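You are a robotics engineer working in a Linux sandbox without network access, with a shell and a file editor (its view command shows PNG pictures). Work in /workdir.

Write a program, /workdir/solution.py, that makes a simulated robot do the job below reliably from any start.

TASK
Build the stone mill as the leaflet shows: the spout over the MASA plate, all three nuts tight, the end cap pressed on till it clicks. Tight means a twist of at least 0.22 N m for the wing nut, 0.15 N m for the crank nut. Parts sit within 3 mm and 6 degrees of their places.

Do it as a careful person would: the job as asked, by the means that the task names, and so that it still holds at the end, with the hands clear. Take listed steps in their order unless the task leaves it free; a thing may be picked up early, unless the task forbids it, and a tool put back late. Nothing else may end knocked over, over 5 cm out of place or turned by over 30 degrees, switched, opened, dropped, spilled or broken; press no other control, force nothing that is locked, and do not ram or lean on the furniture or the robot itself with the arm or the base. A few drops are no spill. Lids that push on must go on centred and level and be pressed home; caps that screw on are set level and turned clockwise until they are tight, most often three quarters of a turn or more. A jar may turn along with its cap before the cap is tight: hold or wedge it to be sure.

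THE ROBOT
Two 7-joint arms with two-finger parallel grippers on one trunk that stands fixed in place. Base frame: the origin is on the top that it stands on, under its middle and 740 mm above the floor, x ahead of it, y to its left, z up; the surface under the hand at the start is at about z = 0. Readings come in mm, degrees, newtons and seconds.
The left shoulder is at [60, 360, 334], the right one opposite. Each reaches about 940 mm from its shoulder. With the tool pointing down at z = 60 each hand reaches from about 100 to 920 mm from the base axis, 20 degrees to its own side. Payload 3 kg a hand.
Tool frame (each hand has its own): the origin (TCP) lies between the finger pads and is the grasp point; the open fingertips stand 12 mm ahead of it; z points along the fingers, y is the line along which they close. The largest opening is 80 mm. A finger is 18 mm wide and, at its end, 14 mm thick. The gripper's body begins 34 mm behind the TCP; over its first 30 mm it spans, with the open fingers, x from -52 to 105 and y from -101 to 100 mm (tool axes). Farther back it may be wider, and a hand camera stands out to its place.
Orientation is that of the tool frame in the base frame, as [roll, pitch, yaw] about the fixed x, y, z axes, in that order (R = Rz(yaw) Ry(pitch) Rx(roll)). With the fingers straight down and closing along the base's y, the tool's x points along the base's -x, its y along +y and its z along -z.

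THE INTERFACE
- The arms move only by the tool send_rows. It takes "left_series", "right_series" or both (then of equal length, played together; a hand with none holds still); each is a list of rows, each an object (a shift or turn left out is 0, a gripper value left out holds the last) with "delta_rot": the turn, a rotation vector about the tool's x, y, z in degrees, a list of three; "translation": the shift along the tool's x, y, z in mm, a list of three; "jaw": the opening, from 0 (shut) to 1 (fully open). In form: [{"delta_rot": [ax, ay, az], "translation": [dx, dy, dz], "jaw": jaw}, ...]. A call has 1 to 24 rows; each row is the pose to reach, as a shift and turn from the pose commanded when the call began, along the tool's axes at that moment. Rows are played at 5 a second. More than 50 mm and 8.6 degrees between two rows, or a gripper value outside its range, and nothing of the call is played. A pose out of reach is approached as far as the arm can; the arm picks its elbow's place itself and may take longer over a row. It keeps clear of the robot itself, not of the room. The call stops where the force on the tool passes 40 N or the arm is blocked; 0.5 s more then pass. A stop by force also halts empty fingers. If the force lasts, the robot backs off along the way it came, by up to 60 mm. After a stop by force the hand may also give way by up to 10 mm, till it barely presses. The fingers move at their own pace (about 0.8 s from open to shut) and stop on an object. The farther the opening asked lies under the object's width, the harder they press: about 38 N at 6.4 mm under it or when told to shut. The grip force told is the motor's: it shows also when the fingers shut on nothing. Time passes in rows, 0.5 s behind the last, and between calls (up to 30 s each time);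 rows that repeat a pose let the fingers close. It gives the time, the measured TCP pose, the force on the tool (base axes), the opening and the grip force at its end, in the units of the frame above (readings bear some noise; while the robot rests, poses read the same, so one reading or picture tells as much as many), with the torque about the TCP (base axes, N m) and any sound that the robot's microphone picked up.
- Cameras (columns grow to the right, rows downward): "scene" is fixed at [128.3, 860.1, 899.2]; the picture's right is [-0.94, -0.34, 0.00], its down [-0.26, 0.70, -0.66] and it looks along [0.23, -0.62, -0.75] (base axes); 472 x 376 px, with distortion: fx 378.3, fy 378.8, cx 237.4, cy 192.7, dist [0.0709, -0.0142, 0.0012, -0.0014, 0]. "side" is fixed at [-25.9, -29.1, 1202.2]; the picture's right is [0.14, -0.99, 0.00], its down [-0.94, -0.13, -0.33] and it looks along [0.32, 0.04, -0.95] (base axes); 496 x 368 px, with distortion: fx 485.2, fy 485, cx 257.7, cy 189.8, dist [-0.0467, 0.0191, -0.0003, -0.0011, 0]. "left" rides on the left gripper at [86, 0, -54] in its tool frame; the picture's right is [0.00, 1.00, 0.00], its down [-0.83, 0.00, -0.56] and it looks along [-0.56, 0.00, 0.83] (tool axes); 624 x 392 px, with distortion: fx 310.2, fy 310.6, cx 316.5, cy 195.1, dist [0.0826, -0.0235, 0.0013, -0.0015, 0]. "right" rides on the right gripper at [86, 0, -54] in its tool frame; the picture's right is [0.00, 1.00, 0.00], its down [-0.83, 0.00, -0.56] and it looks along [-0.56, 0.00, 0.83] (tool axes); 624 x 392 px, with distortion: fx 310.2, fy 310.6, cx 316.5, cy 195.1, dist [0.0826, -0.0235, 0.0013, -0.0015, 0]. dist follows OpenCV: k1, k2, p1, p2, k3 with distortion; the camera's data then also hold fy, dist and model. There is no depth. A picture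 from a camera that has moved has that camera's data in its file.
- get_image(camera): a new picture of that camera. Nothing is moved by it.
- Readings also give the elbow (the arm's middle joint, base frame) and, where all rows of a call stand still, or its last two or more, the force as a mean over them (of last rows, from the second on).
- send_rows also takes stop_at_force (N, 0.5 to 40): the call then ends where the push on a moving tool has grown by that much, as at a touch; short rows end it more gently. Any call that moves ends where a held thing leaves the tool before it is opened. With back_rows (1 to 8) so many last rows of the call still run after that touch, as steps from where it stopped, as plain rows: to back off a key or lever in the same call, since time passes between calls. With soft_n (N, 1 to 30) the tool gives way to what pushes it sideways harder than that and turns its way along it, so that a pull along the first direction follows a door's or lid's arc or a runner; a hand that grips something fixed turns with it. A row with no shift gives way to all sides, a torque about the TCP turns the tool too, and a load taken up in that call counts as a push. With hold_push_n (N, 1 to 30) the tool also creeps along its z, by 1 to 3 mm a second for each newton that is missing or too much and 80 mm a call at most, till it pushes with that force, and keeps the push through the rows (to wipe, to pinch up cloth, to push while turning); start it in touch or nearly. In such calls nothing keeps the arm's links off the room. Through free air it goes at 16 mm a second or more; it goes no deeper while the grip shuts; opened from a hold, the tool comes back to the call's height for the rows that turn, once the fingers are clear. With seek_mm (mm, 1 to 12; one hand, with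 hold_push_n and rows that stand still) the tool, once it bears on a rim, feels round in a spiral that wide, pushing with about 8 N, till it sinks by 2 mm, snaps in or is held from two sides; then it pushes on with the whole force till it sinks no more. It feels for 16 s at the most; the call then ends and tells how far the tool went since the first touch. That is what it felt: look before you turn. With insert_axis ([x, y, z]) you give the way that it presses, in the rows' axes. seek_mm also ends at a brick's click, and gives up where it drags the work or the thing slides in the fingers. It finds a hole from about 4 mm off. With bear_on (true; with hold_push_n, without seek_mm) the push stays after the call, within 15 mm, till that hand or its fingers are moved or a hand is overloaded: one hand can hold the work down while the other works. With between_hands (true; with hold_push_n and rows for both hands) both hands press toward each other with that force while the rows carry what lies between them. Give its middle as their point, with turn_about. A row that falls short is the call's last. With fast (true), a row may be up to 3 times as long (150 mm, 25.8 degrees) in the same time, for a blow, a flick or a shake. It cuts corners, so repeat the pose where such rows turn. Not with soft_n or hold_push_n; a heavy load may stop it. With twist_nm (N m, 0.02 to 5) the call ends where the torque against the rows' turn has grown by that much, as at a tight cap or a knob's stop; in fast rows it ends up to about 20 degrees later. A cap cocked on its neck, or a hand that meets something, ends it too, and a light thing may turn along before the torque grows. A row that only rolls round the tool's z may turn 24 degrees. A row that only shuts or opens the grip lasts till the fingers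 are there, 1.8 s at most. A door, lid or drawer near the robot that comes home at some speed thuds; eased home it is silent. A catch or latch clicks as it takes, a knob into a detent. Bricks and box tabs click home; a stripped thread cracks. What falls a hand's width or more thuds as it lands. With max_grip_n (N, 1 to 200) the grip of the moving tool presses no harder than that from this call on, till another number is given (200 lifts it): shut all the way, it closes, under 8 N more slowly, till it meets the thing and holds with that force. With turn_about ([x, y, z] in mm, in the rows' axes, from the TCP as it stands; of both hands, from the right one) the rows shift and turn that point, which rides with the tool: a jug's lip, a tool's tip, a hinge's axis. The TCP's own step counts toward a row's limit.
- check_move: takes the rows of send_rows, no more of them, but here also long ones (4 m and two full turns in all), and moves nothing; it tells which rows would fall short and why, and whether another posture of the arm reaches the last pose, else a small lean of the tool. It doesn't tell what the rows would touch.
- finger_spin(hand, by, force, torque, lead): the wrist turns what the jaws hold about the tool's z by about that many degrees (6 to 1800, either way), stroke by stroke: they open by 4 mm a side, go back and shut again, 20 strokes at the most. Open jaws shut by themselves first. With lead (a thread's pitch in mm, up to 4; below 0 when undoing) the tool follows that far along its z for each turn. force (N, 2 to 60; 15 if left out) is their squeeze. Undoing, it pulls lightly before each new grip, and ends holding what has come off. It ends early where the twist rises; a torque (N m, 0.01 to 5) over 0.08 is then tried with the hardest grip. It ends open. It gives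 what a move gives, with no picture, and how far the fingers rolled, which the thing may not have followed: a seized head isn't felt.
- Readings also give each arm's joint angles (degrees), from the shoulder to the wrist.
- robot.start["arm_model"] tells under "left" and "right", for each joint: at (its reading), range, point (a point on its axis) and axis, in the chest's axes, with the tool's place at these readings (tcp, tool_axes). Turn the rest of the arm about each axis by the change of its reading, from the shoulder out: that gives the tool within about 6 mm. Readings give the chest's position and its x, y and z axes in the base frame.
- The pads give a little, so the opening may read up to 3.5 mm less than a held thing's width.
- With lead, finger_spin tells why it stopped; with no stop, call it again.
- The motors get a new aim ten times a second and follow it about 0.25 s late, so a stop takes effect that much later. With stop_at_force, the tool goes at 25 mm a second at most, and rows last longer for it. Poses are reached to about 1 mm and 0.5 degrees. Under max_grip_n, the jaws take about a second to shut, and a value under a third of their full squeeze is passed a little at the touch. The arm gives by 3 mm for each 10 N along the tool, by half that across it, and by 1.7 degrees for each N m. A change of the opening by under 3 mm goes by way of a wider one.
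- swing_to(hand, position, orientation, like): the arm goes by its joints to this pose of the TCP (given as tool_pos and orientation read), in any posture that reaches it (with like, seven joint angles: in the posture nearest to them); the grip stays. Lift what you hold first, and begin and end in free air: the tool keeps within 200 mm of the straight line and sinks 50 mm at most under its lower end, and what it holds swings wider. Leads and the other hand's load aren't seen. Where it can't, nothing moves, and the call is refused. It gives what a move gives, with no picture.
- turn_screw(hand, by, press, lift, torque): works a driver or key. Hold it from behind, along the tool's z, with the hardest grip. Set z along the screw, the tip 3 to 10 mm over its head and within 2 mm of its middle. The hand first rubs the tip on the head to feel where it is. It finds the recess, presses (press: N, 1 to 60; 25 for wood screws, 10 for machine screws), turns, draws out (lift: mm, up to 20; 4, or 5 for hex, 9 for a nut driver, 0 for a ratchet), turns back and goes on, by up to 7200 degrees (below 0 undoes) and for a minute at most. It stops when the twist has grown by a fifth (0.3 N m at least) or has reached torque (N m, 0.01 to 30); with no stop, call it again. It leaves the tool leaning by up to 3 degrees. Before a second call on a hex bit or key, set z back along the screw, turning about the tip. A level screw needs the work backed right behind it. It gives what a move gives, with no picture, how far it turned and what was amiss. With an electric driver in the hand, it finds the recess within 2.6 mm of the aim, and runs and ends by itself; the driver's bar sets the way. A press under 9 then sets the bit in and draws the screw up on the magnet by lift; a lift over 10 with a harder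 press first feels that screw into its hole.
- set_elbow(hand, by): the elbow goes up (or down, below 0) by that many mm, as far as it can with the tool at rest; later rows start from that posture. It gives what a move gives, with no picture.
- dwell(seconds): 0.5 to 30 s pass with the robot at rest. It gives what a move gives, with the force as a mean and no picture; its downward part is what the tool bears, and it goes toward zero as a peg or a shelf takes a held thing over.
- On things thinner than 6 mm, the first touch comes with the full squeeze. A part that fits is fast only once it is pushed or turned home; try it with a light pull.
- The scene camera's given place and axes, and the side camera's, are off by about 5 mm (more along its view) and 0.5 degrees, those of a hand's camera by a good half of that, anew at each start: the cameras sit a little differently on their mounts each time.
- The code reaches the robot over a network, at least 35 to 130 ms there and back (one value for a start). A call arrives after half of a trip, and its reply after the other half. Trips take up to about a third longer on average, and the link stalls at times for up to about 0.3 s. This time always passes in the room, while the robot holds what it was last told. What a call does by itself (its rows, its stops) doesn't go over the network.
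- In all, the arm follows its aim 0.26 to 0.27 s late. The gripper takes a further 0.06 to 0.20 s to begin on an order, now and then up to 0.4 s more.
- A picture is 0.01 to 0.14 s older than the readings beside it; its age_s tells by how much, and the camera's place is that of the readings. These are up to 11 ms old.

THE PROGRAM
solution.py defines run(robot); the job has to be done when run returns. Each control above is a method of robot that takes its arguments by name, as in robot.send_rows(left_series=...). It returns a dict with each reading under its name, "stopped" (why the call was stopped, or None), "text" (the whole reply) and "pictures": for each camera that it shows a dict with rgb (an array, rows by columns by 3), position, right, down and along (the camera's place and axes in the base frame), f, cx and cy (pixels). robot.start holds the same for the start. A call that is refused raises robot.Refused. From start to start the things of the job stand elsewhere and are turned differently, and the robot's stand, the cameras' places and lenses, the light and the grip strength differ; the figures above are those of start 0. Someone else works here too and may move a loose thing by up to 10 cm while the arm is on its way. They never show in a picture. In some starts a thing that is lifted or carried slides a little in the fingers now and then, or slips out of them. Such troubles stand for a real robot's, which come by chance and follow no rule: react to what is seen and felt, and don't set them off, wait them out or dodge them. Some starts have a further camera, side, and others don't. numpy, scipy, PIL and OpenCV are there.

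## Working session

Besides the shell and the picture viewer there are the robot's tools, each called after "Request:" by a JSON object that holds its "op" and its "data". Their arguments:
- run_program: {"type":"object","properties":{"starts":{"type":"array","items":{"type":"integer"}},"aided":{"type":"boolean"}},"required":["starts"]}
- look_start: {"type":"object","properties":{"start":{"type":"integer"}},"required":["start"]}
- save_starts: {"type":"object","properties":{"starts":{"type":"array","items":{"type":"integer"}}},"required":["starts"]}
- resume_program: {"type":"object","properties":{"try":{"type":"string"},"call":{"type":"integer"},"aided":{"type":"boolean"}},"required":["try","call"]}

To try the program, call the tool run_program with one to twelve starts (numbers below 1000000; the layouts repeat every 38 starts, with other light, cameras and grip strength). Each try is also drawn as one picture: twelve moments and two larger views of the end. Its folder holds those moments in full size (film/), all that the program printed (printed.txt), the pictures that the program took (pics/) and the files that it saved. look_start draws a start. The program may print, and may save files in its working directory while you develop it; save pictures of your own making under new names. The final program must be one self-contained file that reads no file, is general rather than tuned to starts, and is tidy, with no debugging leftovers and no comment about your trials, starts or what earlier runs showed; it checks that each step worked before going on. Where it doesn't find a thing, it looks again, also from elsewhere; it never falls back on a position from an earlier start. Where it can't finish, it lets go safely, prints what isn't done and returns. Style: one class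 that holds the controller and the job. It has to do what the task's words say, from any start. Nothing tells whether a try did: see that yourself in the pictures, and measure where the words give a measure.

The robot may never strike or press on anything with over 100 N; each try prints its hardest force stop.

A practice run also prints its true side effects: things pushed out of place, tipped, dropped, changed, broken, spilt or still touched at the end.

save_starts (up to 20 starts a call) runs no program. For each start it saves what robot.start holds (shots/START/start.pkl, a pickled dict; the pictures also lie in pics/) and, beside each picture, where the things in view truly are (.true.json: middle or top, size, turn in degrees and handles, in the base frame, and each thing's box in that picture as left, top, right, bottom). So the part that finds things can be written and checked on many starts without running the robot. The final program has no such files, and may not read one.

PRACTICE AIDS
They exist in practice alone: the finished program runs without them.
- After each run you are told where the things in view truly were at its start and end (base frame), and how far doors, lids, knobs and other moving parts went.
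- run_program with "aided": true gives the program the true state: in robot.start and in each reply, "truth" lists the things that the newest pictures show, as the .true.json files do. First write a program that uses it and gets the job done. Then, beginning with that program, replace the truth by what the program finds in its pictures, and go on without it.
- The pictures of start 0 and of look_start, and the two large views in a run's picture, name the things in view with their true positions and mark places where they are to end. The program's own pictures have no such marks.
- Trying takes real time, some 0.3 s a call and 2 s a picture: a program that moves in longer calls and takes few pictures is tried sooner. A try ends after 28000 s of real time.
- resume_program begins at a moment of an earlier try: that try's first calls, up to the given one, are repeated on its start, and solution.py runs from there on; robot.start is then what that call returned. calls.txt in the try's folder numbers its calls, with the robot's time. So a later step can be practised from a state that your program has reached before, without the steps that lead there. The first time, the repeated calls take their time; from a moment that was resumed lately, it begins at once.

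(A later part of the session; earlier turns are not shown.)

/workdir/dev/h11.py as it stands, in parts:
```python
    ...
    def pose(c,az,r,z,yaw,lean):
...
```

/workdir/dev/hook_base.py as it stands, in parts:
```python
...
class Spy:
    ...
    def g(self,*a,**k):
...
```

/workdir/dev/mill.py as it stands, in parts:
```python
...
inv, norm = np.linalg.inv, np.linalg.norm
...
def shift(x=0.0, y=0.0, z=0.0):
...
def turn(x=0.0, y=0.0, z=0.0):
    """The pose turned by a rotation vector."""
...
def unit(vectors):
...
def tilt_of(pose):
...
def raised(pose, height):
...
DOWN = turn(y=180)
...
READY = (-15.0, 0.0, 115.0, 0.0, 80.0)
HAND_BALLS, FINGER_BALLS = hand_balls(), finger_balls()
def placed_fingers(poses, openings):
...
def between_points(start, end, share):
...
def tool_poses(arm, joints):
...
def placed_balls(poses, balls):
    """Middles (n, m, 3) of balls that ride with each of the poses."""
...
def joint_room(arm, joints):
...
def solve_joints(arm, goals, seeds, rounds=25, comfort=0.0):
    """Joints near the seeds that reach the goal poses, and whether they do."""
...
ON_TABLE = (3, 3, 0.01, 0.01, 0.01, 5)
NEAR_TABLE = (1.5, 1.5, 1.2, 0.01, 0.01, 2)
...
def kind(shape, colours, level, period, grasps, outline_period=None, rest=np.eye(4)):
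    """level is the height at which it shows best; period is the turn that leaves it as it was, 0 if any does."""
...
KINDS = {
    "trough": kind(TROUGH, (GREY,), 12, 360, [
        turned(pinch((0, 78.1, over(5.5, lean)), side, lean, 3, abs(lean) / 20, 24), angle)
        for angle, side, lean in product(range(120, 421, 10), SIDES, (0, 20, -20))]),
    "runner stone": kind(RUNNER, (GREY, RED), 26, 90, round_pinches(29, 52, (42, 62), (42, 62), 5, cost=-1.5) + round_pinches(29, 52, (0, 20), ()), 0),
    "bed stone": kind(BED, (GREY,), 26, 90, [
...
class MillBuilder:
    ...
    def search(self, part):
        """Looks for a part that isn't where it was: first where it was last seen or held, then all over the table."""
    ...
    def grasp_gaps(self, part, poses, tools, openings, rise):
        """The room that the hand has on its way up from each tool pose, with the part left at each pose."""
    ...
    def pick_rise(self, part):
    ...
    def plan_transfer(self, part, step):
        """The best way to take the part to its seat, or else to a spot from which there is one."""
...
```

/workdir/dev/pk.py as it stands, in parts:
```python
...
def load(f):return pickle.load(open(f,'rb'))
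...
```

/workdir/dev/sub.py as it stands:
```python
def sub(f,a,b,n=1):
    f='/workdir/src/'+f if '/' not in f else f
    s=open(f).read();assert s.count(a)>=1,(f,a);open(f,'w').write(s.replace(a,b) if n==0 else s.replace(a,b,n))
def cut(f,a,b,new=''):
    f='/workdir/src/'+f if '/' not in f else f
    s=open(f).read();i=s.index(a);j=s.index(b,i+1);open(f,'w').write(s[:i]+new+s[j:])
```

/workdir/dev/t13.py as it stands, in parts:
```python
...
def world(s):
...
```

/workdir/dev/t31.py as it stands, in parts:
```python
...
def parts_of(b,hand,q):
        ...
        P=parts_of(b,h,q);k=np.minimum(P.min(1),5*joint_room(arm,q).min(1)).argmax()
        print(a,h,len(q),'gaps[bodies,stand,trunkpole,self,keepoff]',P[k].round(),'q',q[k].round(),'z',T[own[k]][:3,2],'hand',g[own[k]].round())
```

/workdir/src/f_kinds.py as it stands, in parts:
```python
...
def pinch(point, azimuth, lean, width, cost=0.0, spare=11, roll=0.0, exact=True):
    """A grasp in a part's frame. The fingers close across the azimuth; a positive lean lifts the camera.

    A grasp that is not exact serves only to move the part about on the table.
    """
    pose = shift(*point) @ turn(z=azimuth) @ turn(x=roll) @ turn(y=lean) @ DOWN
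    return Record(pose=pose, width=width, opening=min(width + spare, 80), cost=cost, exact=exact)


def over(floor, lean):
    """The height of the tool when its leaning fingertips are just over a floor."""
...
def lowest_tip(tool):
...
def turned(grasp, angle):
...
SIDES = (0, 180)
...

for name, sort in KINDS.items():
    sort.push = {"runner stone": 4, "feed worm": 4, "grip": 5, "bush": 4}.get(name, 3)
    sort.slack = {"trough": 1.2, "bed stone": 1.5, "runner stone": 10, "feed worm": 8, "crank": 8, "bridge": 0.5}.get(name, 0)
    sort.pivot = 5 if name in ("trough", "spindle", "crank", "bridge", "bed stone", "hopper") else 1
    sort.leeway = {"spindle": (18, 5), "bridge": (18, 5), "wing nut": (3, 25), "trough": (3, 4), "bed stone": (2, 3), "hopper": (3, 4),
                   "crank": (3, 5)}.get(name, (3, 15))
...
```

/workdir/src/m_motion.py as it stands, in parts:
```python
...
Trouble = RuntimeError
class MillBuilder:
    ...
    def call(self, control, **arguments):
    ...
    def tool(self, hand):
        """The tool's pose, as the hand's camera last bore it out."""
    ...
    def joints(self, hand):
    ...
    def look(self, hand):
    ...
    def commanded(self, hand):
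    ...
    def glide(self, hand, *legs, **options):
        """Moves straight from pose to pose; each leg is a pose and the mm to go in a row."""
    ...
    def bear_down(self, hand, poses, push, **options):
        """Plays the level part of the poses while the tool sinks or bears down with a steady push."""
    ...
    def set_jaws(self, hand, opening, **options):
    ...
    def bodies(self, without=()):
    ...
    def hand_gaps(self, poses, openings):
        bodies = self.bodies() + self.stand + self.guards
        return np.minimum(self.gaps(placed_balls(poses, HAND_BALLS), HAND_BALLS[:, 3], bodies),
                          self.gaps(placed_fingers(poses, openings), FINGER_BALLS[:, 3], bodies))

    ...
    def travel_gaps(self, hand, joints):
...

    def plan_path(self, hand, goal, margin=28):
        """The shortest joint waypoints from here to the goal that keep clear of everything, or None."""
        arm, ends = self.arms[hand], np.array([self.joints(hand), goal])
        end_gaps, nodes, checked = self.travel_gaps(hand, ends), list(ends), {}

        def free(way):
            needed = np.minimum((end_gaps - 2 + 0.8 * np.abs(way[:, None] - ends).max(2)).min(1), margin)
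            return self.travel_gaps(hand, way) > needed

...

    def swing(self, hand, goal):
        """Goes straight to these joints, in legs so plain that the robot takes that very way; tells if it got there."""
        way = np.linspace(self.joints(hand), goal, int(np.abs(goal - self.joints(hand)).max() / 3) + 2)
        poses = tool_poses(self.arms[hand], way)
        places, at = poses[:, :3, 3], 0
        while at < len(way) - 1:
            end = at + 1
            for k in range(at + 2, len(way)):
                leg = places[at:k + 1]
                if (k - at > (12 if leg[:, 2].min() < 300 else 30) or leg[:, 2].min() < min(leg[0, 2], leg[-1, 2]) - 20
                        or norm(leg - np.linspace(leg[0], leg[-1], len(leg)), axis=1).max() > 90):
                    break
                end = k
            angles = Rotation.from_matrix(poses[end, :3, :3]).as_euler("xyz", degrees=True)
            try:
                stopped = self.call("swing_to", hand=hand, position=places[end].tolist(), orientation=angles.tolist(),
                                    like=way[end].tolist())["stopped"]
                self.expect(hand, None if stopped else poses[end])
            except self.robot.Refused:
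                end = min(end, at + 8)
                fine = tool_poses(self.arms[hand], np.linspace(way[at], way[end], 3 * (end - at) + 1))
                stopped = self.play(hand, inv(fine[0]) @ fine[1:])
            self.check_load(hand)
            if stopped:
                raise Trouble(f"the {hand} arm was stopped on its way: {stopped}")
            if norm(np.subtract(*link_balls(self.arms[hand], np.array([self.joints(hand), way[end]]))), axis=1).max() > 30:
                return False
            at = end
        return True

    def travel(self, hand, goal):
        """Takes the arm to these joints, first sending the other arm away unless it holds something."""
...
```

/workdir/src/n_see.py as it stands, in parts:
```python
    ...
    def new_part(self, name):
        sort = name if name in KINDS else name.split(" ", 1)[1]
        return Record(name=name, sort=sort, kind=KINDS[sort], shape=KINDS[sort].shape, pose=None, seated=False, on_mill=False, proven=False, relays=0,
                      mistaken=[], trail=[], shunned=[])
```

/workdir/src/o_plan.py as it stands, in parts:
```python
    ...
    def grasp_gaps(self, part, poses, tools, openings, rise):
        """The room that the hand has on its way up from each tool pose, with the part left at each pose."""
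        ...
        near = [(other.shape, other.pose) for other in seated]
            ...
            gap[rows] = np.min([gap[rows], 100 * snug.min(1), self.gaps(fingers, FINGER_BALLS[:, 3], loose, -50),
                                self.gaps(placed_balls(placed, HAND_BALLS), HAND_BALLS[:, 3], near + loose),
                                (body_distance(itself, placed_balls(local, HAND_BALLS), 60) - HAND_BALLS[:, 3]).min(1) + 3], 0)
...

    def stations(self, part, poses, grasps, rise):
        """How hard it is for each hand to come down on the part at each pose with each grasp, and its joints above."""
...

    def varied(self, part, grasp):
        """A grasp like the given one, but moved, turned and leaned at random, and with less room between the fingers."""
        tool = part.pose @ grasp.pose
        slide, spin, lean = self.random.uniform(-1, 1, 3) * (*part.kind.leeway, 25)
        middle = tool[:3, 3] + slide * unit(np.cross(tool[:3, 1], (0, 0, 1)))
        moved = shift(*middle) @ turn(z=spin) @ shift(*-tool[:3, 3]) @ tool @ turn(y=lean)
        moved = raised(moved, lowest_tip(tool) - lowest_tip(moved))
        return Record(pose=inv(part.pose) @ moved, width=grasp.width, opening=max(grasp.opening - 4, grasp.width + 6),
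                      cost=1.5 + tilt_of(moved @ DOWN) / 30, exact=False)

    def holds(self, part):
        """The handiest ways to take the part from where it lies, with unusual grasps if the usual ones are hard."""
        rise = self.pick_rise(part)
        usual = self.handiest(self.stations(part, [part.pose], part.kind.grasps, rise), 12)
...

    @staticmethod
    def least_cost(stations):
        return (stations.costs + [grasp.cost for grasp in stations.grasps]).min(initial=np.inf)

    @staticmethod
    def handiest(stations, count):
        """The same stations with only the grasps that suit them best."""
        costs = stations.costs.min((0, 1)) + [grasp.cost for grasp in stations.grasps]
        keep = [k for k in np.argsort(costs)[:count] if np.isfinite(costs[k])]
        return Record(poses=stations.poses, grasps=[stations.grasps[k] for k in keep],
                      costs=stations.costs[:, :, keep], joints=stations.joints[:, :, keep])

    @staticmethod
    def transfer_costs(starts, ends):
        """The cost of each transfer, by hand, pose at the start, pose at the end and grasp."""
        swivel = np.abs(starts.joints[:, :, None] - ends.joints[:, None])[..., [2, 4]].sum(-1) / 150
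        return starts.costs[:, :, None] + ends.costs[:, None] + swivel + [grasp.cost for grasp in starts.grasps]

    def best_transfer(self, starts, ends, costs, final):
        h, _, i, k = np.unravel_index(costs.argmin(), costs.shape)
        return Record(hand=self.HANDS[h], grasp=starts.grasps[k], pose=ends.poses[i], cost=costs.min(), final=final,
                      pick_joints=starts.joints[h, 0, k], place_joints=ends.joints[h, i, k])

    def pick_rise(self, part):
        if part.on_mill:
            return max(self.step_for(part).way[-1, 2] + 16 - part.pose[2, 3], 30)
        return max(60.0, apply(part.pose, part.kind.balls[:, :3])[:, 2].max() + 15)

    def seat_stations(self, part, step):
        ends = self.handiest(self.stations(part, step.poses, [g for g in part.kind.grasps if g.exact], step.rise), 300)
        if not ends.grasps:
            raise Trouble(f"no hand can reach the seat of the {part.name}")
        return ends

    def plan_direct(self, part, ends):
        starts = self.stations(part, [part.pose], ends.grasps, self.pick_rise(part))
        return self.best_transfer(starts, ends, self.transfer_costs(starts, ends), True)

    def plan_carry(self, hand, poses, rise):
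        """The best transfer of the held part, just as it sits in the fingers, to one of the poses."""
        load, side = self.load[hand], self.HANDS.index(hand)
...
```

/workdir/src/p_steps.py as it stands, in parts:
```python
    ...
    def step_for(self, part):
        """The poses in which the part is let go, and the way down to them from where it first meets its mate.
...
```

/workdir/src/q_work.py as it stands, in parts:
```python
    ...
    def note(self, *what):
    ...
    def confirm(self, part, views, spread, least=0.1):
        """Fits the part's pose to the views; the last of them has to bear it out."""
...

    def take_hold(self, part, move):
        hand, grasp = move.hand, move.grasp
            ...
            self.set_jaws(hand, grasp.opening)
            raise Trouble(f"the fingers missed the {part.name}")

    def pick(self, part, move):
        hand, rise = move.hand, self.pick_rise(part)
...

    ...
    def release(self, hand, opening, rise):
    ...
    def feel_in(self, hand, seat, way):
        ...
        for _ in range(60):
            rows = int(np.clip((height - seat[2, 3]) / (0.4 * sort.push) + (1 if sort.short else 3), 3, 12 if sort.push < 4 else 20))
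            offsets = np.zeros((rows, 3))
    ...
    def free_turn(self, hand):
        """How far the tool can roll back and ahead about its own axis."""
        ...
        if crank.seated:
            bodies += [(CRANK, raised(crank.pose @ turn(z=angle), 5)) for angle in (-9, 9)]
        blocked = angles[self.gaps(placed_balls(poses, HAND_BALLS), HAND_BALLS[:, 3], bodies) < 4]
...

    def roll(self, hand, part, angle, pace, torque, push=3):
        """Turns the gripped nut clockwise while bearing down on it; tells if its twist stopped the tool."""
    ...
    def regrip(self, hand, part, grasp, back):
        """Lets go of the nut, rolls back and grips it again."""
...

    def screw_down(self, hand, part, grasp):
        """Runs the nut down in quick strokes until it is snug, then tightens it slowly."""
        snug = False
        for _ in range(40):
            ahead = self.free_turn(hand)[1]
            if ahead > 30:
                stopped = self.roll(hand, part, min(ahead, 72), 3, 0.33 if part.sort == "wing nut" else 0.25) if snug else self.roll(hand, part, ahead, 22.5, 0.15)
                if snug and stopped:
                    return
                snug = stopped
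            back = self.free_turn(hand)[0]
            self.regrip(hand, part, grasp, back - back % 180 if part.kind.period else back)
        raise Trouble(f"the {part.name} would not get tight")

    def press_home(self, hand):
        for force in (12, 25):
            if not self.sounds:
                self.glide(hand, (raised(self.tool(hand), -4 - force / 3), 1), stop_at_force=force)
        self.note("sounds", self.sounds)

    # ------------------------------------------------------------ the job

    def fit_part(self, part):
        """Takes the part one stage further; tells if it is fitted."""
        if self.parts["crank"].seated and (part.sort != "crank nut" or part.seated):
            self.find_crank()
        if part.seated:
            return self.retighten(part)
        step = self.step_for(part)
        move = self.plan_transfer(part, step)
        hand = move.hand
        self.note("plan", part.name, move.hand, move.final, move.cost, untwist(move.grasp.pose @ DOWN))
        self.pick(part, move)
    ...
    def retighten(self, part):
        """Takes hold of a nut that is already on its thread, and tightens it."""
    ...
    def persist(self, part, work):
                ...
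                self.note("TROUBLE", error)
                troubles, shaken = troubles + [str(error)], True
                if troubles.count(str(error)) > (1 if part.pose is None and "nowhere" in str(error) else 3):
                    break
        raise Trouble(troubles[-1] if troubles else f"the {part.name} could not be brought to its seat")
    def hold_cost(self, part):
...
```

```bash
cd /workdir && python3 - <<'E'
import sys;sys.path.insert(0,'dev')
from sub import *
m='m_motion.py'
cut(m,'    def plan_path','    def swing','''    def passable(self, hand, ends, end_gaps, margin):
        """Whether the straight way between two postures keeps the margin, or near an end at least that end's room."""
        way = np.linspace(*ends, int(np.abs(ends[1] - ends[0]).max() / 2) + 3)[1:-1]
        needed = np.minimum((np.array(end_gaps) - 2 + 0.8 * np.abs(way[:, None] - ends).max(2)).min(1), margin)
        return all((self.travel_gaps(hand, way[k::4]) > needed[k::4]).all() for k in (2, 0, 1, 3) if k < len(way))

    def retreat(self, hand, joints, margin):
        """Postures that lead in small steps from a tight place up and out to where there is room."""
        arm, way, step = self.arms[hand], [joints], np.zeros(7)
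        least = gap = self.travel_gaps(hand, joints[None])[0]
        while gap < margin + 4 and len(way) < 40:
            lift = solve_joints(arm, raised(tool_poses(arm, way[-1]), 14), way[-1][None], 6, 0.1)[0][0] - way[-1]
            steps = np.repeat([lift, step, 0 * step], 20, 0) + self.random.normal(size=(60, 7)) * np.tile(np.arange(20), 3)[:, None] / 7
            steps *= 5 / np.maximum(np.abs(steps).max(1, keepdims=True), 5)
            tries = np.clip(way[-1] + steps, arm.limits[0] + 3, arm.limits[1] - 3)
            gaps = self.travel_gaps(hand, tries)
            best = np.argmax(gaps + tool_poses(arm, tries)[:, 2, 3] / 12 - 100 * (gaps < least - 1))
            step, gap = tries[best] - way[-1], gaps[best]
            way.append(tries[best])
        return way

    def connect(self, hand, ends, margin):
        """The shortest waypoints between two roomy postures in a growing net of further ones, or None."""
        arm, nodes, checked, fresh, lifted = self.arms[hand], list(ends), {}, [], ends
        margin = min(margin, self.travel_gaps(hand, ends).min() - 3)

        def passable(i, j):
            if (i, j) not in checked:
                checked[i, j] = checked[j, i] = self.passable(hand, np.array([nodes[i], nodes[j]]), (40, 40), margin)
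            return checked[i, j]

        for height in (70, 150, 240):
            lifted = solve_joints(arm, raised(tool_poses(arm, ends), height), lifted, comfort=0.3)[0]
            fresh += list(lifted)
        bearings = -arm.side * np.degrees(np.arctan2(*(tool_poses(arm, ends)[:, :2, 3] - arm.shoulder[:2]).T[::-1]))
        fresh += [np.r_[bearing, READY, spin] for bearing in (*bearings, 0) for spin in ends[:, 6]]
        for _ in range(6):
            fresh = np.clip(fresh, arm.limits[0] + 4, arm.limits[1] - 4)
            nodes += list(fresh[self.travel_gaps(hand, fresh) > margin + 2])
            lengths = norm((np.array(nodes)[:, None] - nodes) * (1, 1, 1, 1, 0.6, 0.6, 0.3), axis=2) ** 1.1 + 15
            for _ in range(80):
                for pair in (pair for pair, good in checked.items() if not good):
                    lengths[pair] = 0
                way, before = [0], dijkstra(lengths, indices=1, return_predecessors=True)[1]
                while before[way[-1]] >= 0:
                    way.append(before[way[-1]])
                if len(way) == 1:
                    break
                if all(passable(i, j) for i, j in zip(way, way[1:])):
                    return [nodes[k] for k in way]
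            pairs = np.array(nodes)[self.random.integers(len(nodes), size=(2, 40))]
            fresh = between_points(*pairs, self.random.uniform(0, 0.5, (40, 1))) + self.random.normal(0, 15, (40, 7))
        return None

    def plan_path(self, hand, goal, margin=28):
        """Joint waypoints from here to the goal that keep clear of everything, or None."""
        ends = np.array([self.joints(hand), goal])
        if self.passable(hand, ends, self.travel_gaps(hand, ends), margin):
            return [goal]
        head, tail = (self.retreat(hand, end, margin) for end in ends)
        middle = self.connect(hand, np.array([head[-1], tail[-1]]), margin)
        if middle is None:
            return None
        nodes = np.array(head[:-1] + middle + tail[-2::-1])
        gaps, way = self.travel_gaps(hand, nodes), [0]
        while way[-1] < len(nodes) - 1:
            pairs = ([way[-1], k] for k in range(len(nodes) - 1, way[-1] + 1, -1))
            way.append(next((pair[1] for pair in pairs if self.passable(hand, nodes[pair], gaps[pair], margin)), way[-1] + 1))
        return list(nodes[way[1:]])

''')
q='q_work.py'
cut(q,'    def screw_down','    def press_home','''    def screw_down(self, hand, part, grasp):
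        """Runs the nut down in quick strokes until it is snug, then tightens it slowly."""
        snug = False
        for _ in range(45):
            ahead = self.free_turn(hand)[1]
            if ahead > 45 and snug:
                if self.wrench(hand, part, min(ahead, 66)):
                    return
                snug = False
            elif ahead > 30 and not snug:
                snug = self.roll(hand, part, ahead, 22.5, 0.15, 3)
            back = self.free_turn(hand)[0]
            self.regrip(hand, part, grasp, back - back % 180 if part.kind.period else back)
        raise Trouble(f"the {part.name} would not get tight")

    def wrench(self, hand, part, angle):
        """The last slow stroke; tells if the nut is tight. The crank nut is pressed down, which brakes the spindle."""
        if part.sort == "wing nut":
            return self.roll(hand, part, angle, 3, 0.4, 3)
        height = part.pose[2, 3]
        self.bear_down(hand, [self.commanded(hand)] * 3, 14)
        stopped = self.roll(hand, part, angle, 3, 0.42, 18)
        part.pose[2, 3] = height
        torque = 0.42 if stopped else np.mean([self.call("dwell", seconds=0.5)[hand + "_moment"][2] for _ in range(4)])
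        self.note("torque", torque)
        self.glide(hand, (self.tool(hand), 5))
        if 0.09 < torque < 0.19:
            raise Trouble("the spindle turned along before the crank nut was tight")
        return torque >= 0.19

''')
sub(q,'def roll(self, hand, part, angle, pace, torque, push=3):','def roll(self, hand, part, angle, pace, torque, push):')
sub(q,'for angle in (-9, 9)]','for angle in (-22, -11, 4)]')
E
python3 dev/build.py; cd dev; cat > t35.py <<'E'
from t13 import *
b=world(1);d=pickle.load(open('/workdir/runs/023_start1/ck_trouble2.pkl','rb'))
for k in('base','parts','fixtures','wall','clutter'):setattr(b,k,d[k])
for p in b.parts.values():p.kind=KINDS[p.sort];p.shape=p.kind.shape
p=b.parts['end cap'];mv=b.plan_transfer(p,b.step_for(p));print(mv.hand,mv.cost,mv.pick_joints.round(),b.travel_gaps(mv.hand,mv.pick_joints[None]))
b.state[mv.hand+'_opening']=30
t=time.time();b.travel_gaps(mv.hand,np.tile(mv.pick_joints,(60,1)));print(time.time()-t)
t=time.time();b.travel_gaps(mv.hand,np.tile(mv.pick_joints,(6,1)));print(time.time()-t)
for k in range(3):
    t=time.time();r=b.retreat(mv.hand,mv.pick_joints,28);print(len(r),b.travel_gaps(mv.hand,np.array(r)).round(),time.time()-t)
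    t=time.time();P=b.plan_path(mv.hand,mv.pick_joints);print(time.time()-t,P and np.c_[np.array(P),b.travel_gaps(mv.hand,np.array(P))].round())
E
export OMP_NUM_THREADS=1 OPENBLAS_NUM_THREADS=1; python3 t35.py
```

```text
right 1.5388628611425585 [ 77.  28.  -0. 122.   0.  30. -46.] [22.01]
0.11159729957580566
0.024174213409423828
2 [22. 40.] 0.22651171684265137
1.11961030960083 [[  0. -15.   0. 115.   0.  80. -45.  40.]
 [ 73.  11.   1. 118.  -1.  49. -45.  38.]
 [ 74.  26.   1. 121.  -1.  31. -45.  38.]
 [ 77.  28.  -0. 122.   0.  30. -46.  22.]]
2 [22. 37.] 0.12834692001342773
1.0178115367889404 [[  0. -15.   0. 115.   0.  80. -45.  40.]
 [ 76.  10.  -1. 122.   0.  49. -47.  40.]
 [ 76.  27.  -0. 124.   1.  30. -48.  40.]
 [ 77.  28.  -0. 122.   0.  30. -46.  22.]]
2 [22. 40.] 0.1326284408569336
1.3013482093811035 [[  0. -15.   0. 115.   0.  80. -45.  40.]
 [ 76.  10.  -1. 122.  -1.  50. -45.  37.]
 [ 76.  27.  -1. 124.  -0.  31. -45.  37.]
 [ 77.  28.  -0. 122.   0.  30. -46.  22.]]
```

```bash
cd /workdir/dev; export OMP_NUM_THREADS=1 OPENBLAS_NUM_THREADS=1; cat > t35.py <<'E'
from t13 import *
b=world(1);d=pickle.load(open('/workdir/runs/023_start1/ck_trouble2.pkl','rb'))
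for k in('base','parts','fixtures','wall','clutter'):setattr(b,k,d[k])
b.state.update(d['st'])
for p in b.parts.values():p.kind=KINDS[p.sort];p.shape=p.kind.shape
print(b.joints('left'),b.joints('right'),b.fixtures.keys())
p=b.parts['end cap'];mv=b.plan_transfer(p,b.step_for(p));print(mv.hand,mv.cost,mv.pick_joints.round(),b.travel_gaps(mv.hand,mv.pick_joints[None]))
for k in range(3):
    t=time.time();P=b.plan_path(mv.hand,mv.pick_joints);print(time.time()-t,P and np.c_[np.array(P),b.travel_gaps(mv.hand,np.array(P))].round())
E
python3 t35.py; grep -n "#68[4-6] " ../runs/023_start1/log.txt | cut -c1-250
```

```text
[-63.4 -15.   -1.5 115.   -0.1  80.2  14.2] [-64.7 -15.2  -0.1 115.2  -0.2  79.9  30.4] dict_keys(['base', 'leaflet', 'div'])
right 1.553760141420575 [ 77.  28.  -0. 122.   0.  30.  -1.] [22.01]
4.163511753082275 [[ 69. -22.  -5. 155. -20.  52.  21.  40.]
 [ 74.  24.   5. 131.  -2.  23.   1.  40.]
 [ 77.  28.  -0. 122.   0.  30.  -1.  22.]]
10.495767593383789 [[ 71. -28.   4. 147.   3.  96.  11.  40.]
 [ 78.  22.   1. 130.   3.  33.  -4.  38.]
 [ 77.  28.  -0. 122.   0.  30.  -1.  22.]]
1.7105939388275146 [[  0. -15.   0. 115.   0.  80.  30.  40.]
 [ 76.   7.   1. 131.  -0.  46.  -8.  34.]
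 [ 76.  15.   1. 132.  -0.  36.  -7.  40.]
 [ 77.  20.   1. 129.  -1.  34.  -5.  26.]
 [ 78.  25.  -1. 124.  -2.  31.  -2.  26.]
 [ 77.  28.  -0. 122.   0.  30.  -1.  22.]]
299:  #684 1365.8 send_ r n1 [0. 0. 0.][0. 0. 0.]  -> [262.3, -793.0, 467.9] [-179.9, 0.1, 84.8] F[-0.8, -0.5, 1.3] M[-0.02, 0.01, 0.02] o30.0 g0.0  stops so far: 6, the hardest at 42 N
300:  #685 1368.5 swing l like[-23.1  -7.8   1.1 114.3   3.   85.   14. ] q[-20.3  -7.9  -1.7 114.2   2.6  85.3  14.3] -> [503.8, 529.2, 409.5] [179.8, -11.9, -143.3] F[0.2, -1.3, -0.8] M[-0.01, 0.0, 0.03] o37.2 g0.1  stops so far: 6, the hardest at 
301:  #686 1370.6 swing l like[-65. -15.   0. 115.   0.  80.  14.] q[-63.4 -15.   -1.5 115.   -0.1  80.2  14.2] -> [261.7, 793.2, 468.3] [-179.8, -0.2, -100.9] F[-0.5, -0.4, 0.7] M[0.04, 0.0, 0.02] o37.2 g0.1  stops so far: 6, the hardest at 42 N
```

```bash
cd /workdir; cat dev/h11.py; cut -c1-220 runs/021_start20/log.txt | head -50; cut -c1-200 runs/021_start20/printed.txt | head
```

```text
def run(robot):
    b=Dev(robot);out=[]
    def ray(hand,poses,tag):
        rel=inv(b.aim[hand])@np.array(poses)
        rows=[dict(translation=s[:3].tolist(),delta_rot=s[3:].tolist()) for s in map(untwist,rel)]
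        try:t=robot.check_move(**{hand+'_series':rows})['text']
        except robot.Refused as e:t='REFUSED '+str(e)
        out.append(dict(hand=hand,poses=np.array(poses),tag=tag,text=t,q={h:b.joints(h) for h in b.HANDS}))
        if len(out)<4:log(t)
    def pose(c,az,r,z,yaw,lean):
        return shift(c[0],c[1],z)@turn(z=az)@shift(r)@turn(z=yaw)@turn(y=lean)@DOWN
    def go(hand,q):
        P=tool_poses(b.arms[hand],np.array(q,float))[0]
        b.call('swing_to',hand=hand,position=P[:3,3].tolist(),orientation=Rotation.from_matrix(P[:3,:3]).as_euler('xyz',degrees=True).tolist(),like=list(q));b.expect(hand,None)
    go('right',[-65,-15,0,115,0,80,-45])
    L=(60,360);R=(60,-360)
    for q,nm in(([0,-15,0,115,0,80,-45],'n'),([0,-30,0,160,140,-30,-140],'f')):
        if nm=='f':
            qq,ok=solve_joints(b.arms['left'],np.array([pose(L,30,260,260,180,20)]),[[-30,0,0,150,140,0,-100]],40,.5);log(qq,ok);q=qq[0]
        go('left',q)
        for z in(15,70,140):
            for yaw,lean in((0,0),(90,0),(180,0),(-90,0),(45,0),(135,0),(180,20),(180,40),(180,55),(150,40),(0,-20),(0,-40),(90,30),(-90,30)):
                ray('left',[pose(L,20*(nm=='f'),r,z,yaw,lean) for r in np.linspace(330,100,24)],('own',nm,z,yaw,lean))
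    go('left',[0,-15,0,115,0,80,-45])
    for z in(15,70,140):
        for yaw,lean in((0,0),(90,0),(180,0),(-90,0),(180,30),(180,55),(0,-30),(90,30)):
            ray('left',[pose(R,55,r,z,yaw,lean) for r in np.linspace(330,100,24)],('other','n',z,yaw,lean))
            ray('left',[pose((0,0),10,r,z,yaw,lean) for r in np.linspace(290,60,24)],('pole','n',z,yaw,lean))
    # hand against hand
    for yaw in(0,90,180,45):
        qq,c=b.postures('right',np.array([[pose((400,-100),0,0,330,yaw,0)]]));go('right',qq[0])
        for az in(90,135):
          for dz,y2,lean in((-30,180,90),(-30,0,-90),(-130,180,60),(-130,0,-60),(-30,0,-75),(0,90,0),(0,0,0)):
            ray('left',[pose((400,-100),az,r,330+dz,y2,lean) for r in np.linspace(270,40,24)],('hand',yaw,az,dz,y2,lean))
    pickle.dump(out,open('rays.pkl','wb'))
  #1 3.3 swing r like[-65 -15   0 115   0  80 -45] q[-63.6 -14.9  -1.2 114.8  -0.3  80.4 -44.7] -> [262.0, -793.3, 468.5] [179.8, -0.2, 159.9] F[0.4, -0.5, -0.5] M[-0.01, 0.03, 0.01] o80.2 g0.0  
  #2 5.2 swing l like[  0 -15   0 115   0  80 -45] q[  0.3 -15.1  -0.2 115.1   0.   79.8 -45.2] -> [538.5, 359.9, 468.2] [179.9, 0.1, 134.8] F[-0.8, -0.5, -0.1] M[0.02, -0.01, 0.02] o80.2 g0.0  
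left hand would fall short: row 14, 15, 16, 17, 18, 19, 20, 21, 22, 23, 24 (row 14: joint 4, 6 at its end (1 is at the shoulder); short by 12.0 mm and 0.0 degrees; no clear posture reaches the last pose from here)
left hand would fall short: row 14, 15, 16, 17, 18, 19, 20, 21, 22, 23, 24 (row 14: the arm would meet the robot's body; short by 4.0 mm and 0.0 degrees; no clear posture reaches the last pose from here)
left hand would fall short: row 19, 20, 21, 22, 23, 24 (row 19: the arm would meet the robot's body; short by 6.0 mm and 0.0 degrees; no clear posture reaches the last pose from here)
[[  6.  -34.  -20.9 158.8 151.  -31.   37.3]] [False]
  #3 12.7 swing l like[  6.  -34.  -20.9 158.8 151.  -31.   37.3] q[  7.2 -34.5 -21.6 159.1 150.  -31.2  38.5] -> [309.2, 486.8, 259.6] [175.9, -25.0, 30.2] F[0.4, -0.7, -0.2] M[0.03, 0.01, 0.02] o80.2 g0.2  
  #4 19.7 swing l like[  0 -15   0 115   0  80 -45] q[  0.8 -14.9  -0.7 115.   -0.3  80.  -45.1] -> [538.7, 360.5, 467.7] [-180.0, -0.1, 134.7] F[0.3, 0.6, -1.1] M[-0.02, 0.02, -0.01] o80.2 g0.0  
  #5 26.4 swing r like[ 37.4 -20.5   0.  140.7   0.   59.8  37.4] q[ 36.2 -20.4   1.2 140.6   0.5  59.8  37.2] -> [400.1, -99.1, 330.3] [-180.0, 0.0, 179.8] F[0.7, 0.4, -0.3] M[0.01, 0.0, 0.01] o80.2 g0.1  
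  #6 30.2 swing r like[ 37.4 -20.5   0.  140.7   0.   59.8 -52.6] q[ 37.5 -20.4  -0.1 140.6   0.   60.  -52.6] -> [400.2, -100.2, 329.7] [179.8, -0.1, -90.0] F[0.6, 1.3, 0.4] M[0.0, 0.0, 0.0] o80.2 g0.0  
  #7 34.0 swing r like[  37.4  -20.5    0.   140.7    0.    59.8 -142.6] q[  38.   -20.5   -0.5  140.8   -0.4   59.8 -142.2] -> [399.9, -100.1, 329.6] [179.8, -0.1, 0.0] F[-0.2, 0.1, -0.7] M[0.03, -0.02, 0.02] o80.2 g0.0
  #8 38.8 swing r like[ 37.4 -20.5   0.  140.7   0.   59.8  -7.6] q[ 35.3 -20.6   1.9 140.8   0.9  59.8  -8.2] -> [400.1, -100.4, 329.8] [179.9, 0.0, -135.1] F[1.0, 0.6, -0.6] M[0.03, -0.02, -0.03] o80.2 g0.1  
```

```bash
cd /workdir/dev; cat > t36.py <<'E'
from t13 import *
import re
R=pickle.load(open('/workdir/runs/021_start20/rays.pkl','rb'))
for r in R:
    t=r['tag']
    if t[0] not in('own','other') or t[2]!=15:continue
    m=re.search(r'row (\d+): ([^;]*); short by ([\d.]+) mm',r['text'])
    if not m:print(t,r['text'][:60]);continue
    k=int(m[1])-1;P=r['poses'][k].copy();c=np.array((60,360) if t[0]=='own' else (60,-360));d=unit(P[:2,3]-c);P[:2,3]+=d*float(m[3])
    H=placed_balls(P[None],HAND_BALLS)[0];F=placed_fingers(P[None],np.array([80.]))[0]
    print(t,m[2][:24],'tcp r',round(norm(P[:2,3]-c)),'hand',(norm(H[:,:2]-c,axis=1)-HAND_BALLS[:,3]).min().round(),'fing',(norm(F[:,:2]-c,axis=1)-FINGER_BALLS[:,3]).min().round())
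E
python3 t36.py
```

```text
('own', 'n', 15, 0, 0) joint 4, 6 at its end (1 tcp r 212 hand 107.0 fing 207.0
('own', 'n', 15, 90, 0) the arm would meet the r tcp r 204 hand 101.0 fing 139.0
('own', 'n', 15, 180, 0) the arm would meet the r tcp r 156 hand 105.0 fing 153.0
('own', 'n', 15, -90, 0) joint 4, 6 at its end (1 tcp r 212 hand 109.0 fing 147.0
('own', 'n', 15, 45, 0) the arm would meet the r tcp r 175 hand 105.0 fing 130.0
('own', 'n', 15, 135, 0) the arm would meet the r tcp r 178 hand 108.0 fing 133.0
('own', 'n', 15, 180, 20) the arm would meet the r tcp r 204 hand 71.0 fing 193.0
('own', 'n', 15, 180, 40) joint 5 at its end (1 is tcp r 347 hand 141.0 fing 324.0
('own', 'n', 15, 180, 55) joint 5 at its end (1 is tcp r 394 hand 144.0 fing 365.0
('own', 'n', 15, 150, 40) the arm would meet the r tcp r 274 hand 110.0 fing 222.0
('own', 'n', 15, 0, -20) the arm would meet the r tcp r 230 hand 97.0 fing 218.0
('own', 'n', 15, 0, -40) joint 5 at its end (1 is tcp r 345 hand 139.0 fing 322.0
('own', 'n', 15, 90, 30) the arm would meet the r tcp r 202 hand 103.0 fing 137.0
('own', 'n', 15, -90, 30) the arm would meet the r tcp r 204 hand 105.0 fing 139.0
('own', 'f', 15, 0, 0) joint 5, 7 at its end (1 tcp r 461 hand 356.0 fing 454.0
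('own', 'f', 15, 90, 0) joint 4, 6 at its end (1 tcp r 212 hand 109.0 fing 147.0
('own', 'f', 15, 180, 0) joint 4, 6, 7 at its end tcp r 217 hand 166.0 fing 212.0
('own', 'f', 15, -90, 0) the arm would meet the r tcp r 204 hand 101.0 fing 139.0
('own', 'f', 15, 45, 0) joint 4, 6 at its end (1 tcp r 211 hand 139.0 fing 164.0
('own', 'f', 15, 135, 0) joint 4, 6 at its end (1 tcp r 211 hand 139.0 fing 164.0
('own', 'f', 15, 180, 20) joint 5 at its end (1 is tcp r 429 hand 296.0 fing 413.0
('own', 'f', 15, 180, 40) joint 5 at its end (1 is tcp r 349 hand 143.0 fing 326.0
('own', 'f', 15, 180, 55) the arm would meet the r tcp r 442 hand 192.0 fing 413.0
('own', 'f', 15, 150, 40) joint 4 at its end (1 is tcp r 237 hand 79.0 fing 186.0
('own', 'f', 15, 0, -20) joint 5, 7 at its end (1 tcp r 452 hand 319.0 fing 436.0
('own', 'f', 15, 0, -40) joint 5, 7 at its end (1 tcp r 430 hand 224.0 fing 406.0
('own', 'f', 15, 90, 30) the arm would meet the r tcp r 199 hand 100.0 fing 134.0
('own', 'f', 15, -90, 30) joint 5, 7 at its end (1 tcp r 373 hand 272.0 fing 308.0
('other', 'n', 15, 0, 0) the arm would meet the r tcp r 215 hand 110.0 fing 210.0
('other', 'n', 15, 90, 0) the arm would meet the r tcp r 206 hand 103.0 fing 141.0
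('other', 'n', 15, 180, 0) the arm would meet the r tcp r 157 hand 106.0 fing 154.0
('other', 'n', 15, -90, 0) the arm would meet the r tcp r 210 hand 107.0 fing 145.0
('other', 'n', 15, 180, 30) the arm would meet the r tcp r 233 hand 62.0 fing 216.0
('other', 'n', 15, 180, 55) the arm would meet the r tcp r 345 hand 95.0 fing 317.0
('other', 'n', 15, 0, -30) the arm would meet the r tcp r 347 hand 176.0 fing 328.0
('other', 'n', 15, 90, 30) the arm would meet the r tcp r 206 hand 107.0 fing 141.0
```

```bash
cd /workdir && python3 - <<'E'
import sys;sys.path.insert(0,'dev')
from sub import *
o='o_plan.py';f='f_kinds.py';q='q_work.py';m='m_motion.py'
sub(o,'+ self.stand + self.guards\n','+ self.stand\n')
sub(o,'HAND_BALLS[:, 3], near + loose),','HAND_BALLS[:, 3], near + loose + self.guards),')
sub(m,'''        bodies = self.bodies() + self.stand + self.guards
        return np.minimum(self.gaps(placed_balls(poses, HAND_BALLS), HAND_BALLS[:, 3], bodies),''','''        bodies = self.bodies() + self.stand
        return np.minimum(self.gaps(placed_balls(poses, HAND_BALLS), HAND_BALLS[:, 3], bodies + self.guards),''')
cut(o,'    def varied','    def holds','''    def varied(self, part, grasp):
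        """A grasp like the given one, but moved, turned and leaned at random; it may draw the part sideways as it shuts."""
        tool = part.pose @ grasp.pose
        slide, spin, offset, lean = self.random.uniform(-1, 1, 4) * (*part.kind.leeway, 25)
        offset *= self.random.integers(2)
        middle = tool[:3, 3] + slide * unit(np.cross(tool[:3, 1], (0, 0, 1)))
        moved = shift(*middle) @ turn(z=spin) @ shift(*-tool[:3, 3]) @ tool @ turn(y=lean) @ shift(y=offset)
        moved = raised(moved, lowest_tip(tool) - lowest_tip(moved))
        opening = min(max(grasp.opening - 4, grasp.width + 6) + 2 * abs(offset), 80)
        return Record(pose=inv(part.pose) @ moved, width=grasp.width, opening=opening, offset=offset, exact=False,
                      cost=1.5 + tilt_of(moved @ DOWN) / 30 + abs(offset) / 15)

''')
sub(f,'opening=min(width + spare, 80), cost=cost, exact=exact)','opening=min(width + spare, 80), offset=0.0, cost=cost, exact=exact)')
cut(f,'    sort.leeway','    sort.short','''    sort.leeway = {"spindle": (18, 5, 25), "bridge": (18, 5, 20), "wing nut": (4, 25, 25), "trough": (3, 4, 0), "bed stone": (2, 3, 0), "hopper": (3, 4, 0),
                   "crank": (3, 5, 0), "runner stone": (4, 15, 8), "feed worm": (6, 15, 4), "grip": (6, 15, 3)}.get(name, (5, 15, 25))
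''')
sub(q,'''            raise Trouble(f"the fingers missed the {part.name}")
''','''            raise Trouble(f"the fingers missed the {part.name}")
        part.pose = shift(*grasp.offset * self.tool(hand)[:3, 1]) @ part.pose
''')
E
python3 dev/build.py; cd dev; export OMP_NUM_THREADS=1 OPENBLAS_NUM_THREADS=1;  python3 t34.py 26:worm 31:cap 33:cap & python3 t34.py 31:spindle 13:bridge 17:bridge 28:cap; wait
```

```text
31:spindle inf 5s 
26:worm 5.9 5s left gap 3.9 tilt 56 q [ 59.  45. -32. 102. -49.  47. -53.]
13:bridge inf 4s 
31:cap inf 4s 
17:bridge inf 4s 
33:cap inf 5s 
28:cap 8.7 5s left gap 6.2 tilt 50 q [-101.   43.   76.  165.  -51.   81.   30.]
```

```bash
cd /workdir/dev; export OMP_NUM_THREADS=1 OPENBLAS_NUM_THREADS=1; cat > t37.py <<'E'
from t13 import *
from t31b import parts_of
rng=np.random.default_rng(0)
for a in sys.argv[1:]:
    s,n=a.split(':');b=world(int(s));n=[x for x in b.parts if x.replace(' ','').startswith(n) or n in x][0]
    p=b.parts[n];rise=b.pick_rise(p);up=[g for g in p.kind.grasps if (p.pose@g.pose)[2,2]<-.3]
    G=[b.varied(p,up[k]) for k in rng.integers(len(up),size=15000)]
    T=np.array([p.pose@g.pose for g in G]);gap=b.grasp_gaps(p,np.array([p.pose]*len(G)),T,np.array([g.opening for g in G]),rise)
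    k=np.argsort(-gap)[:3];print(a,'gap>2',(gap>2).sum(),[(gap[i].round(1),T[i][:3,2].round(2),T[i][:3,0].round(2),round(G[i].offset)) for i in k])
    T=T[gap>2][:300];g=gap[gap>2][:300]
    for h in b.HANDS if len(T) else ():
        arm=b.arms[h];own=np.repeat(np.arange(len(T)),20);seeds=rng.uniform(arm.limits[0],arm.limits[1],(len(own),7));seeds[:,0]=rng.uniform(-120,120,len(own));seeds[:,1]=rng.uniform(-20,80,len(own));seeds[:,3]=rng.uniform(90,160,len(own))
        q,ok=solve_joints(arm,T[own],seeds,40,0.5);q,own=q[ok],own[ok]
        if not len(q):print(a,h,'no IK');continue
        P=parts_of(b,h,q);k=np.minimum(P.min(1),5*joint_room(arm,q).min(1)).argmax()
        print('  ',h,len(q),'gaps[bodies,stand,trunkpole,self,keepoff]',P[k].round(),'q',q[k].round(),'z',T[own[k]][:3,2],'x',T[own[k]][:3,0],'hand',g[own[k]].round())
E
head -4 t31.py > t31b.py; python3 t37.py 31:cap 33:cap & python3 t37.py 31:spindle 13:bridge; wait
```

```text
31:cap gap>2 0 [(np.float64(-0.8), array([ 0.64, -0.47, -0.61]), array([ 0.49, -0.36,  0.79]), -20), (np.float64(-1.3), array([ 0.59, -0.59, -0.56]), array([ 0.39, -0.39,  0.83]), 0), (np.float64(-2.0), array([ 0.59, -0.57, -0.57]), array([ 0.41, -0.39,  0.82]), 0)]
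33:cap gap>2 1 [(np.float64(2.1), array([-0.36, -0.38, -0.85]), array([ 0.59,  0.62, -0.52]), 22), (np.float64(1.2), array([-0.73,  0.27, -0.63]), array([-0.6 ,  0.22,  0.77]), 22), (np.float64(0.5), array([-0.58, -0.05, -0.81]), array([ 0.81,  0.07, -0.58]), -24)]
   left 2 gaps[bodies,stand,trunkpole,self,keepoff] [ 25.  40.  40. 135. 492.] q [ 116.  -44. -139.  152.  145.  -28.   59.] z [-0.36 -0.38 -0.85] x [ 0.59  0.62 -0.52] hand 2.0
33:cap right no IK
31:spindle gap>2 0 [(np.float64(1.8), array([-0.05,  0.46, -0.89]), array([-0.1 ,  0.88,  0.47]), 0), (np.float64(1.8), array([-0.  , -0.26, -0.97]), array([-0.01, -0.97,  0.26]), -8), (np.float64(1.7), array([-0.06,  0.49, -0.87]), array([-0.1 ,  0.86,  0.49]), 0)]
13:bridge gap>2 0 [(np.float64(-2.5), array([ 0.05,  0.78, -0.63]), array([0.04, 0.62, 0.78]), -20), (np.float64(-2.5), array([ 0.04, -0.51, -0.86]), array([-0.07,  0.85, -0.52]), -20), (np.float64(-2.8), array([ 0.04,  0.61, -0.79]), array([-0.06, -0.79, -0.61]), 20)]
```

```bash
cd /workdir && python3 - <<'E'
import sys;sys.path.insert(0,'dev')
from sub import *
o='o_plan.py';f='f_kinds.py';q='q_work.py';m='m_motion.py'
cut(o,'    def varied','    @staticmethod\n    def least_cost','''    @staticmethod
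    def varied(part, grasp, change):
        """The grasp slid, turned, set off sideways and leaned by shares of its leeway; it draws the part along as it shuts."""
        tool = part.pose @ grasp.pose
        slide, spin, offset, lean = change * (*part.kind.leeway, 25)
        moved = tool @ turn(y=lean)
        middle = tool[:3, 3] + slide * (1 + norm(moved[:2, 2])) * unit(np.cross(tool[:3, 1], (0, 0, 1)))
        moved = shift(*middle) @ turn(z=spin) @ shift(*-tool[:3, 3]) @ moved @ shift(y=offset)
        moved = raised(moved, lowest_tip(tool) - lowest_tip(moved))
        opening = min(max(grasp.opening - 4, grasp.width + 6) + 2 * abs(offset), 80)
        return Record(pose=inv(part.pose) @ moved, width=grasp.width, opening=opening, offset=offset, exact=False,
                      cost=1 + tilt_of(moved @ DOWN) / 30 + abs(offset) / 15 + abs(change[0]))

    def holds(self, part):
        """The handiest ways to take the part from where it lies; if the usual grasps are hard, roomier ones are bred from them."""
        rise = self.pick_rise(part)
        usual = self.handiest(self.stations(part, [part.pose], part.kind.grasps, rise), 12)
        if self.least_cost(usual) < 5.5:
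            return usual
        upper = [grasp for grasp in part.kind.grasps if (part.pose @ grasp.pose)[2, 2] < -0.3]
        parents, changes, grasps = self.random.integers(len(upper), size=1200), self.random.uniform(-1, 1, (1200, 4)), []
        changes[::2, 2] = 0
        for spread in (0.3, 0.2, 0.1):
            brood = [self.varied(part, upper[k], change) for k, change in zip(parents, changes)]
            gap = self.grasp_gaps(part, np.array([part.pose] * len(brood)), np.array([part.pose @ grasp.pose for grasp in brood]),
                                  np.array([grasp.opening for grasp in brood]), rise)
            roomiest = np.argsort(-np.minimum(gap, 10), kind="stable")[:150]
            grasps += [brood[k] for k in roomiest]
            parents = np.repeat(parents[roomiest], 8)
            changes = np.clip(np.repeat(changes[roomiest], 8, 0) + self.random.normal(0, spread, (1200, 4)), -1, 1)
        return self.handiest(self.stations(part, [part.pose], usual.grasps + grasps, rise), 12)

    def plan_rake(self, part):
        """The best way to draw the bridge sideways over the table, with the fingertips behind it, to where it can be grasped."""
        moves, rise, balls = [], self.pick_rise(part), part.kind.balls
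        for side, length in product(SIDES, (45, 70)):
            rakes = [turned(grasp, side) for grasp in RAKES]
            there = part.pose @ shift(y=length if side else -length)
            starts, ends = (self.stations(part, [pose], rakes, rise) for pose in (part.pose, there))
            room = self.gaps(placed_balls(there[None], balls), balls[:, 3], self.bodies([part.name]) + self.stand, -500)[0]
            after = min(self.least_cost(self.stations(part, [there], part.kind.grasps, rise)), 20)
            moves.append(self.best_transfer(starts, ends, self.transfer_costs(starts, ends) + after + max(10 - room, 0), False))
        return min(moves, key=lambda move: move.cost)

''')
sub(f,'"spindle": (18, 5, 25), "bridge": (18, 5, 20), "wing nut": (4, 25, 25), "trough": (3, 4, 0), "bed stone": (2, 3, 0), "hopper": (3, 4, 0),','"spindle": (18, 5, 25), "bridge": (8, 5, 20), "wing nut": (3, 25, 25), "trough": (3, 4, 0), "bed stone": (2, 3, 0), "hopper": (2, 4, 0),')
sub(f,'"runner stone": (4, 15, 8), "feed worm": (6, 15, 4), "grip": (6, 15, 3)}.get(name, (5, 15, 25))','"runner stone": (3, 15, 8), "feed worm": (4.5, 15, 4), "grip": (4.5, 15, 3)}.get(name, (5, 15, 25))')
sub(f,'\nfor name, sort in KINDS.items():','''RAKES = [pinch((0, 26, over(3, lean)), -90 if lean > 0 else 90, lean, 50, abs(lean) / 20) for lean in (-5, -15, -25, 15, 30, 40)]

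for name, sort in KINDS.items():''')
cut(q,'    def take_hold','    def pick(','''    def come_down(self, part, move):
        """Brings the open fingers to the part, and looks at it twice on the way."""
        hand, grasp = move.hand, move.grasp
        part.tried = [(hand, part.pose @ grasp.pose), (hand, move.pose @ grasp.pose)]
        self.set_jaws(hand, grasp.opening)
        self.travel(hand, move.pick_joints)
        rise, views = self.pick_rise(part), [self.look(hand)]
        self.confirm(part, views, ON_TABLE)
        goal = part.pose @ grasp.pose
        self.glide(hand, (raised(goal, rise), 5), (raised(goal, 7), 5), stop_at_force=6)
        self.confirm(part, views + [self.look(hand)], NEAR_TABLE, 0.06)
        self.glide(hand, (part.pose @ grasp.pose, 2), stop_at_force=5)

    def take_hold(self, part, move):
        hand, grasp = move.hand, move.grasp
        self.come_down(part, move)
        self.set_jaws(hand, 0)
        if abs(self.opening(hand) - grasp.width) > 2.5 + grasp.width / 15:
            self.set_jaws(hand, grasp.opening)
            raise Trouble(f"the fingers missed the {part.name}")
        part.pose = shift(*grasp.offset * self.tool(hand)[:3, 1]) @ part.pose

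    def rake(self, part):
        move = self.plan_rake(part)
        if np.isinf(move.cost):
            raise Trouble(f"no hand can get behind the {part.name}")
        way = move.pose @ inv(part.pose)
        self.come_down(part, move)
        self.glide(move.hand, (way @ self.commanded(move.hand), 4), stop_at_force=12)
        part.pose = shift(*-4 * unit(way[:3, 3])) @ way @ part.pose
        self.glide(move.hand, (shift(*-3 * unit(way[:3, 3])) @ self.tool(move.hand), 3))
        self.release(move.hand, move.grasp.opening, self.pick_rise(part))
        self.confirm(part, [self.look(move.hand)], ON_TABLE)

''')
sub(q,'''            return self.retighten(part)
''','''            return self.retighten(part)
        if part.sort == "bridge" and not part.on_mill and self.hold_cost(part) > 12:
            self.rake(part)
            return False
''')
sub(q,'''                troubles, shaken = troubles + [str(error)], True
''','''                troubles, shaken = troubles + [str(error)], True
                part.shunned, part.tried = part.shunned + part.tried, []
''')
sub('n_see.py','shunned=[])','tried=[], shunned=[])')
E
python3 dev/build.py; cd dev; export OMP_NUM_THREADS=1 OPENBLAS_NUM_THREADS=1;  python3 t34.py 26:worm 31:cap 33:cap 28:cap 0:worm &  (python3 t34.py 31:spindle 25:crank; cat > t38.py <<'E'
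from t13 import *
for s in(13,17):
    b=world(s);p=b.parts['bridge'];t=time.time();m=b.plan_rake(p);T=p.pose@m.grasp.pose
    print(s,m.hand,m.cost,T[:3,3],T[:3,2],T[:3,0],m.pose[:3,3]-p.pose[:3,3],time.time()-t)
E
python3 t38.py); wait
```

```text
26:worm 5.7 8s left gap 5.0 tilt 53 q [ 58.  44. -31. 103. -47.  46. -55.]
31:spindle 6.8 12s right gap 8.5 tilt 34 q [  42.   50.   29.  106.  -36.    0. -185.]
31:cap inf 5s 
33:cap 10.7 6s left gap 3.2 tilt 52 q [ 74.  44. -74. 164.  49.  82. -33.]
25:crank 5.3 17s left gap 12.5 tilt 25 q [105.  27. -13. 131.  53.  -2. -35.]
28:cap 8.2 10s left gap 4.1 tilt 51 q [-104.   45.   75.  164.  -49.   81.   35.]
13 left 2.097473516003116 [694.    53.    16.92] [ 0.26  0.   -0.97] [-0.97  0.   -0.26] [-45.  -0.   0.] 2.390068769454956
17 right 2.5226080112487748 [ 698.52 -274.04   17.68] [ 0.41  0.08 -0.91] [-0.89 -0.17 -0.42] [-44.17  -8.59   0.  ] 2.179330348968506
0:worm 5.9 12s right gap 8.6 tilt 66 q [ -5.  34.  17. 116. 133.  37.  16.]
```

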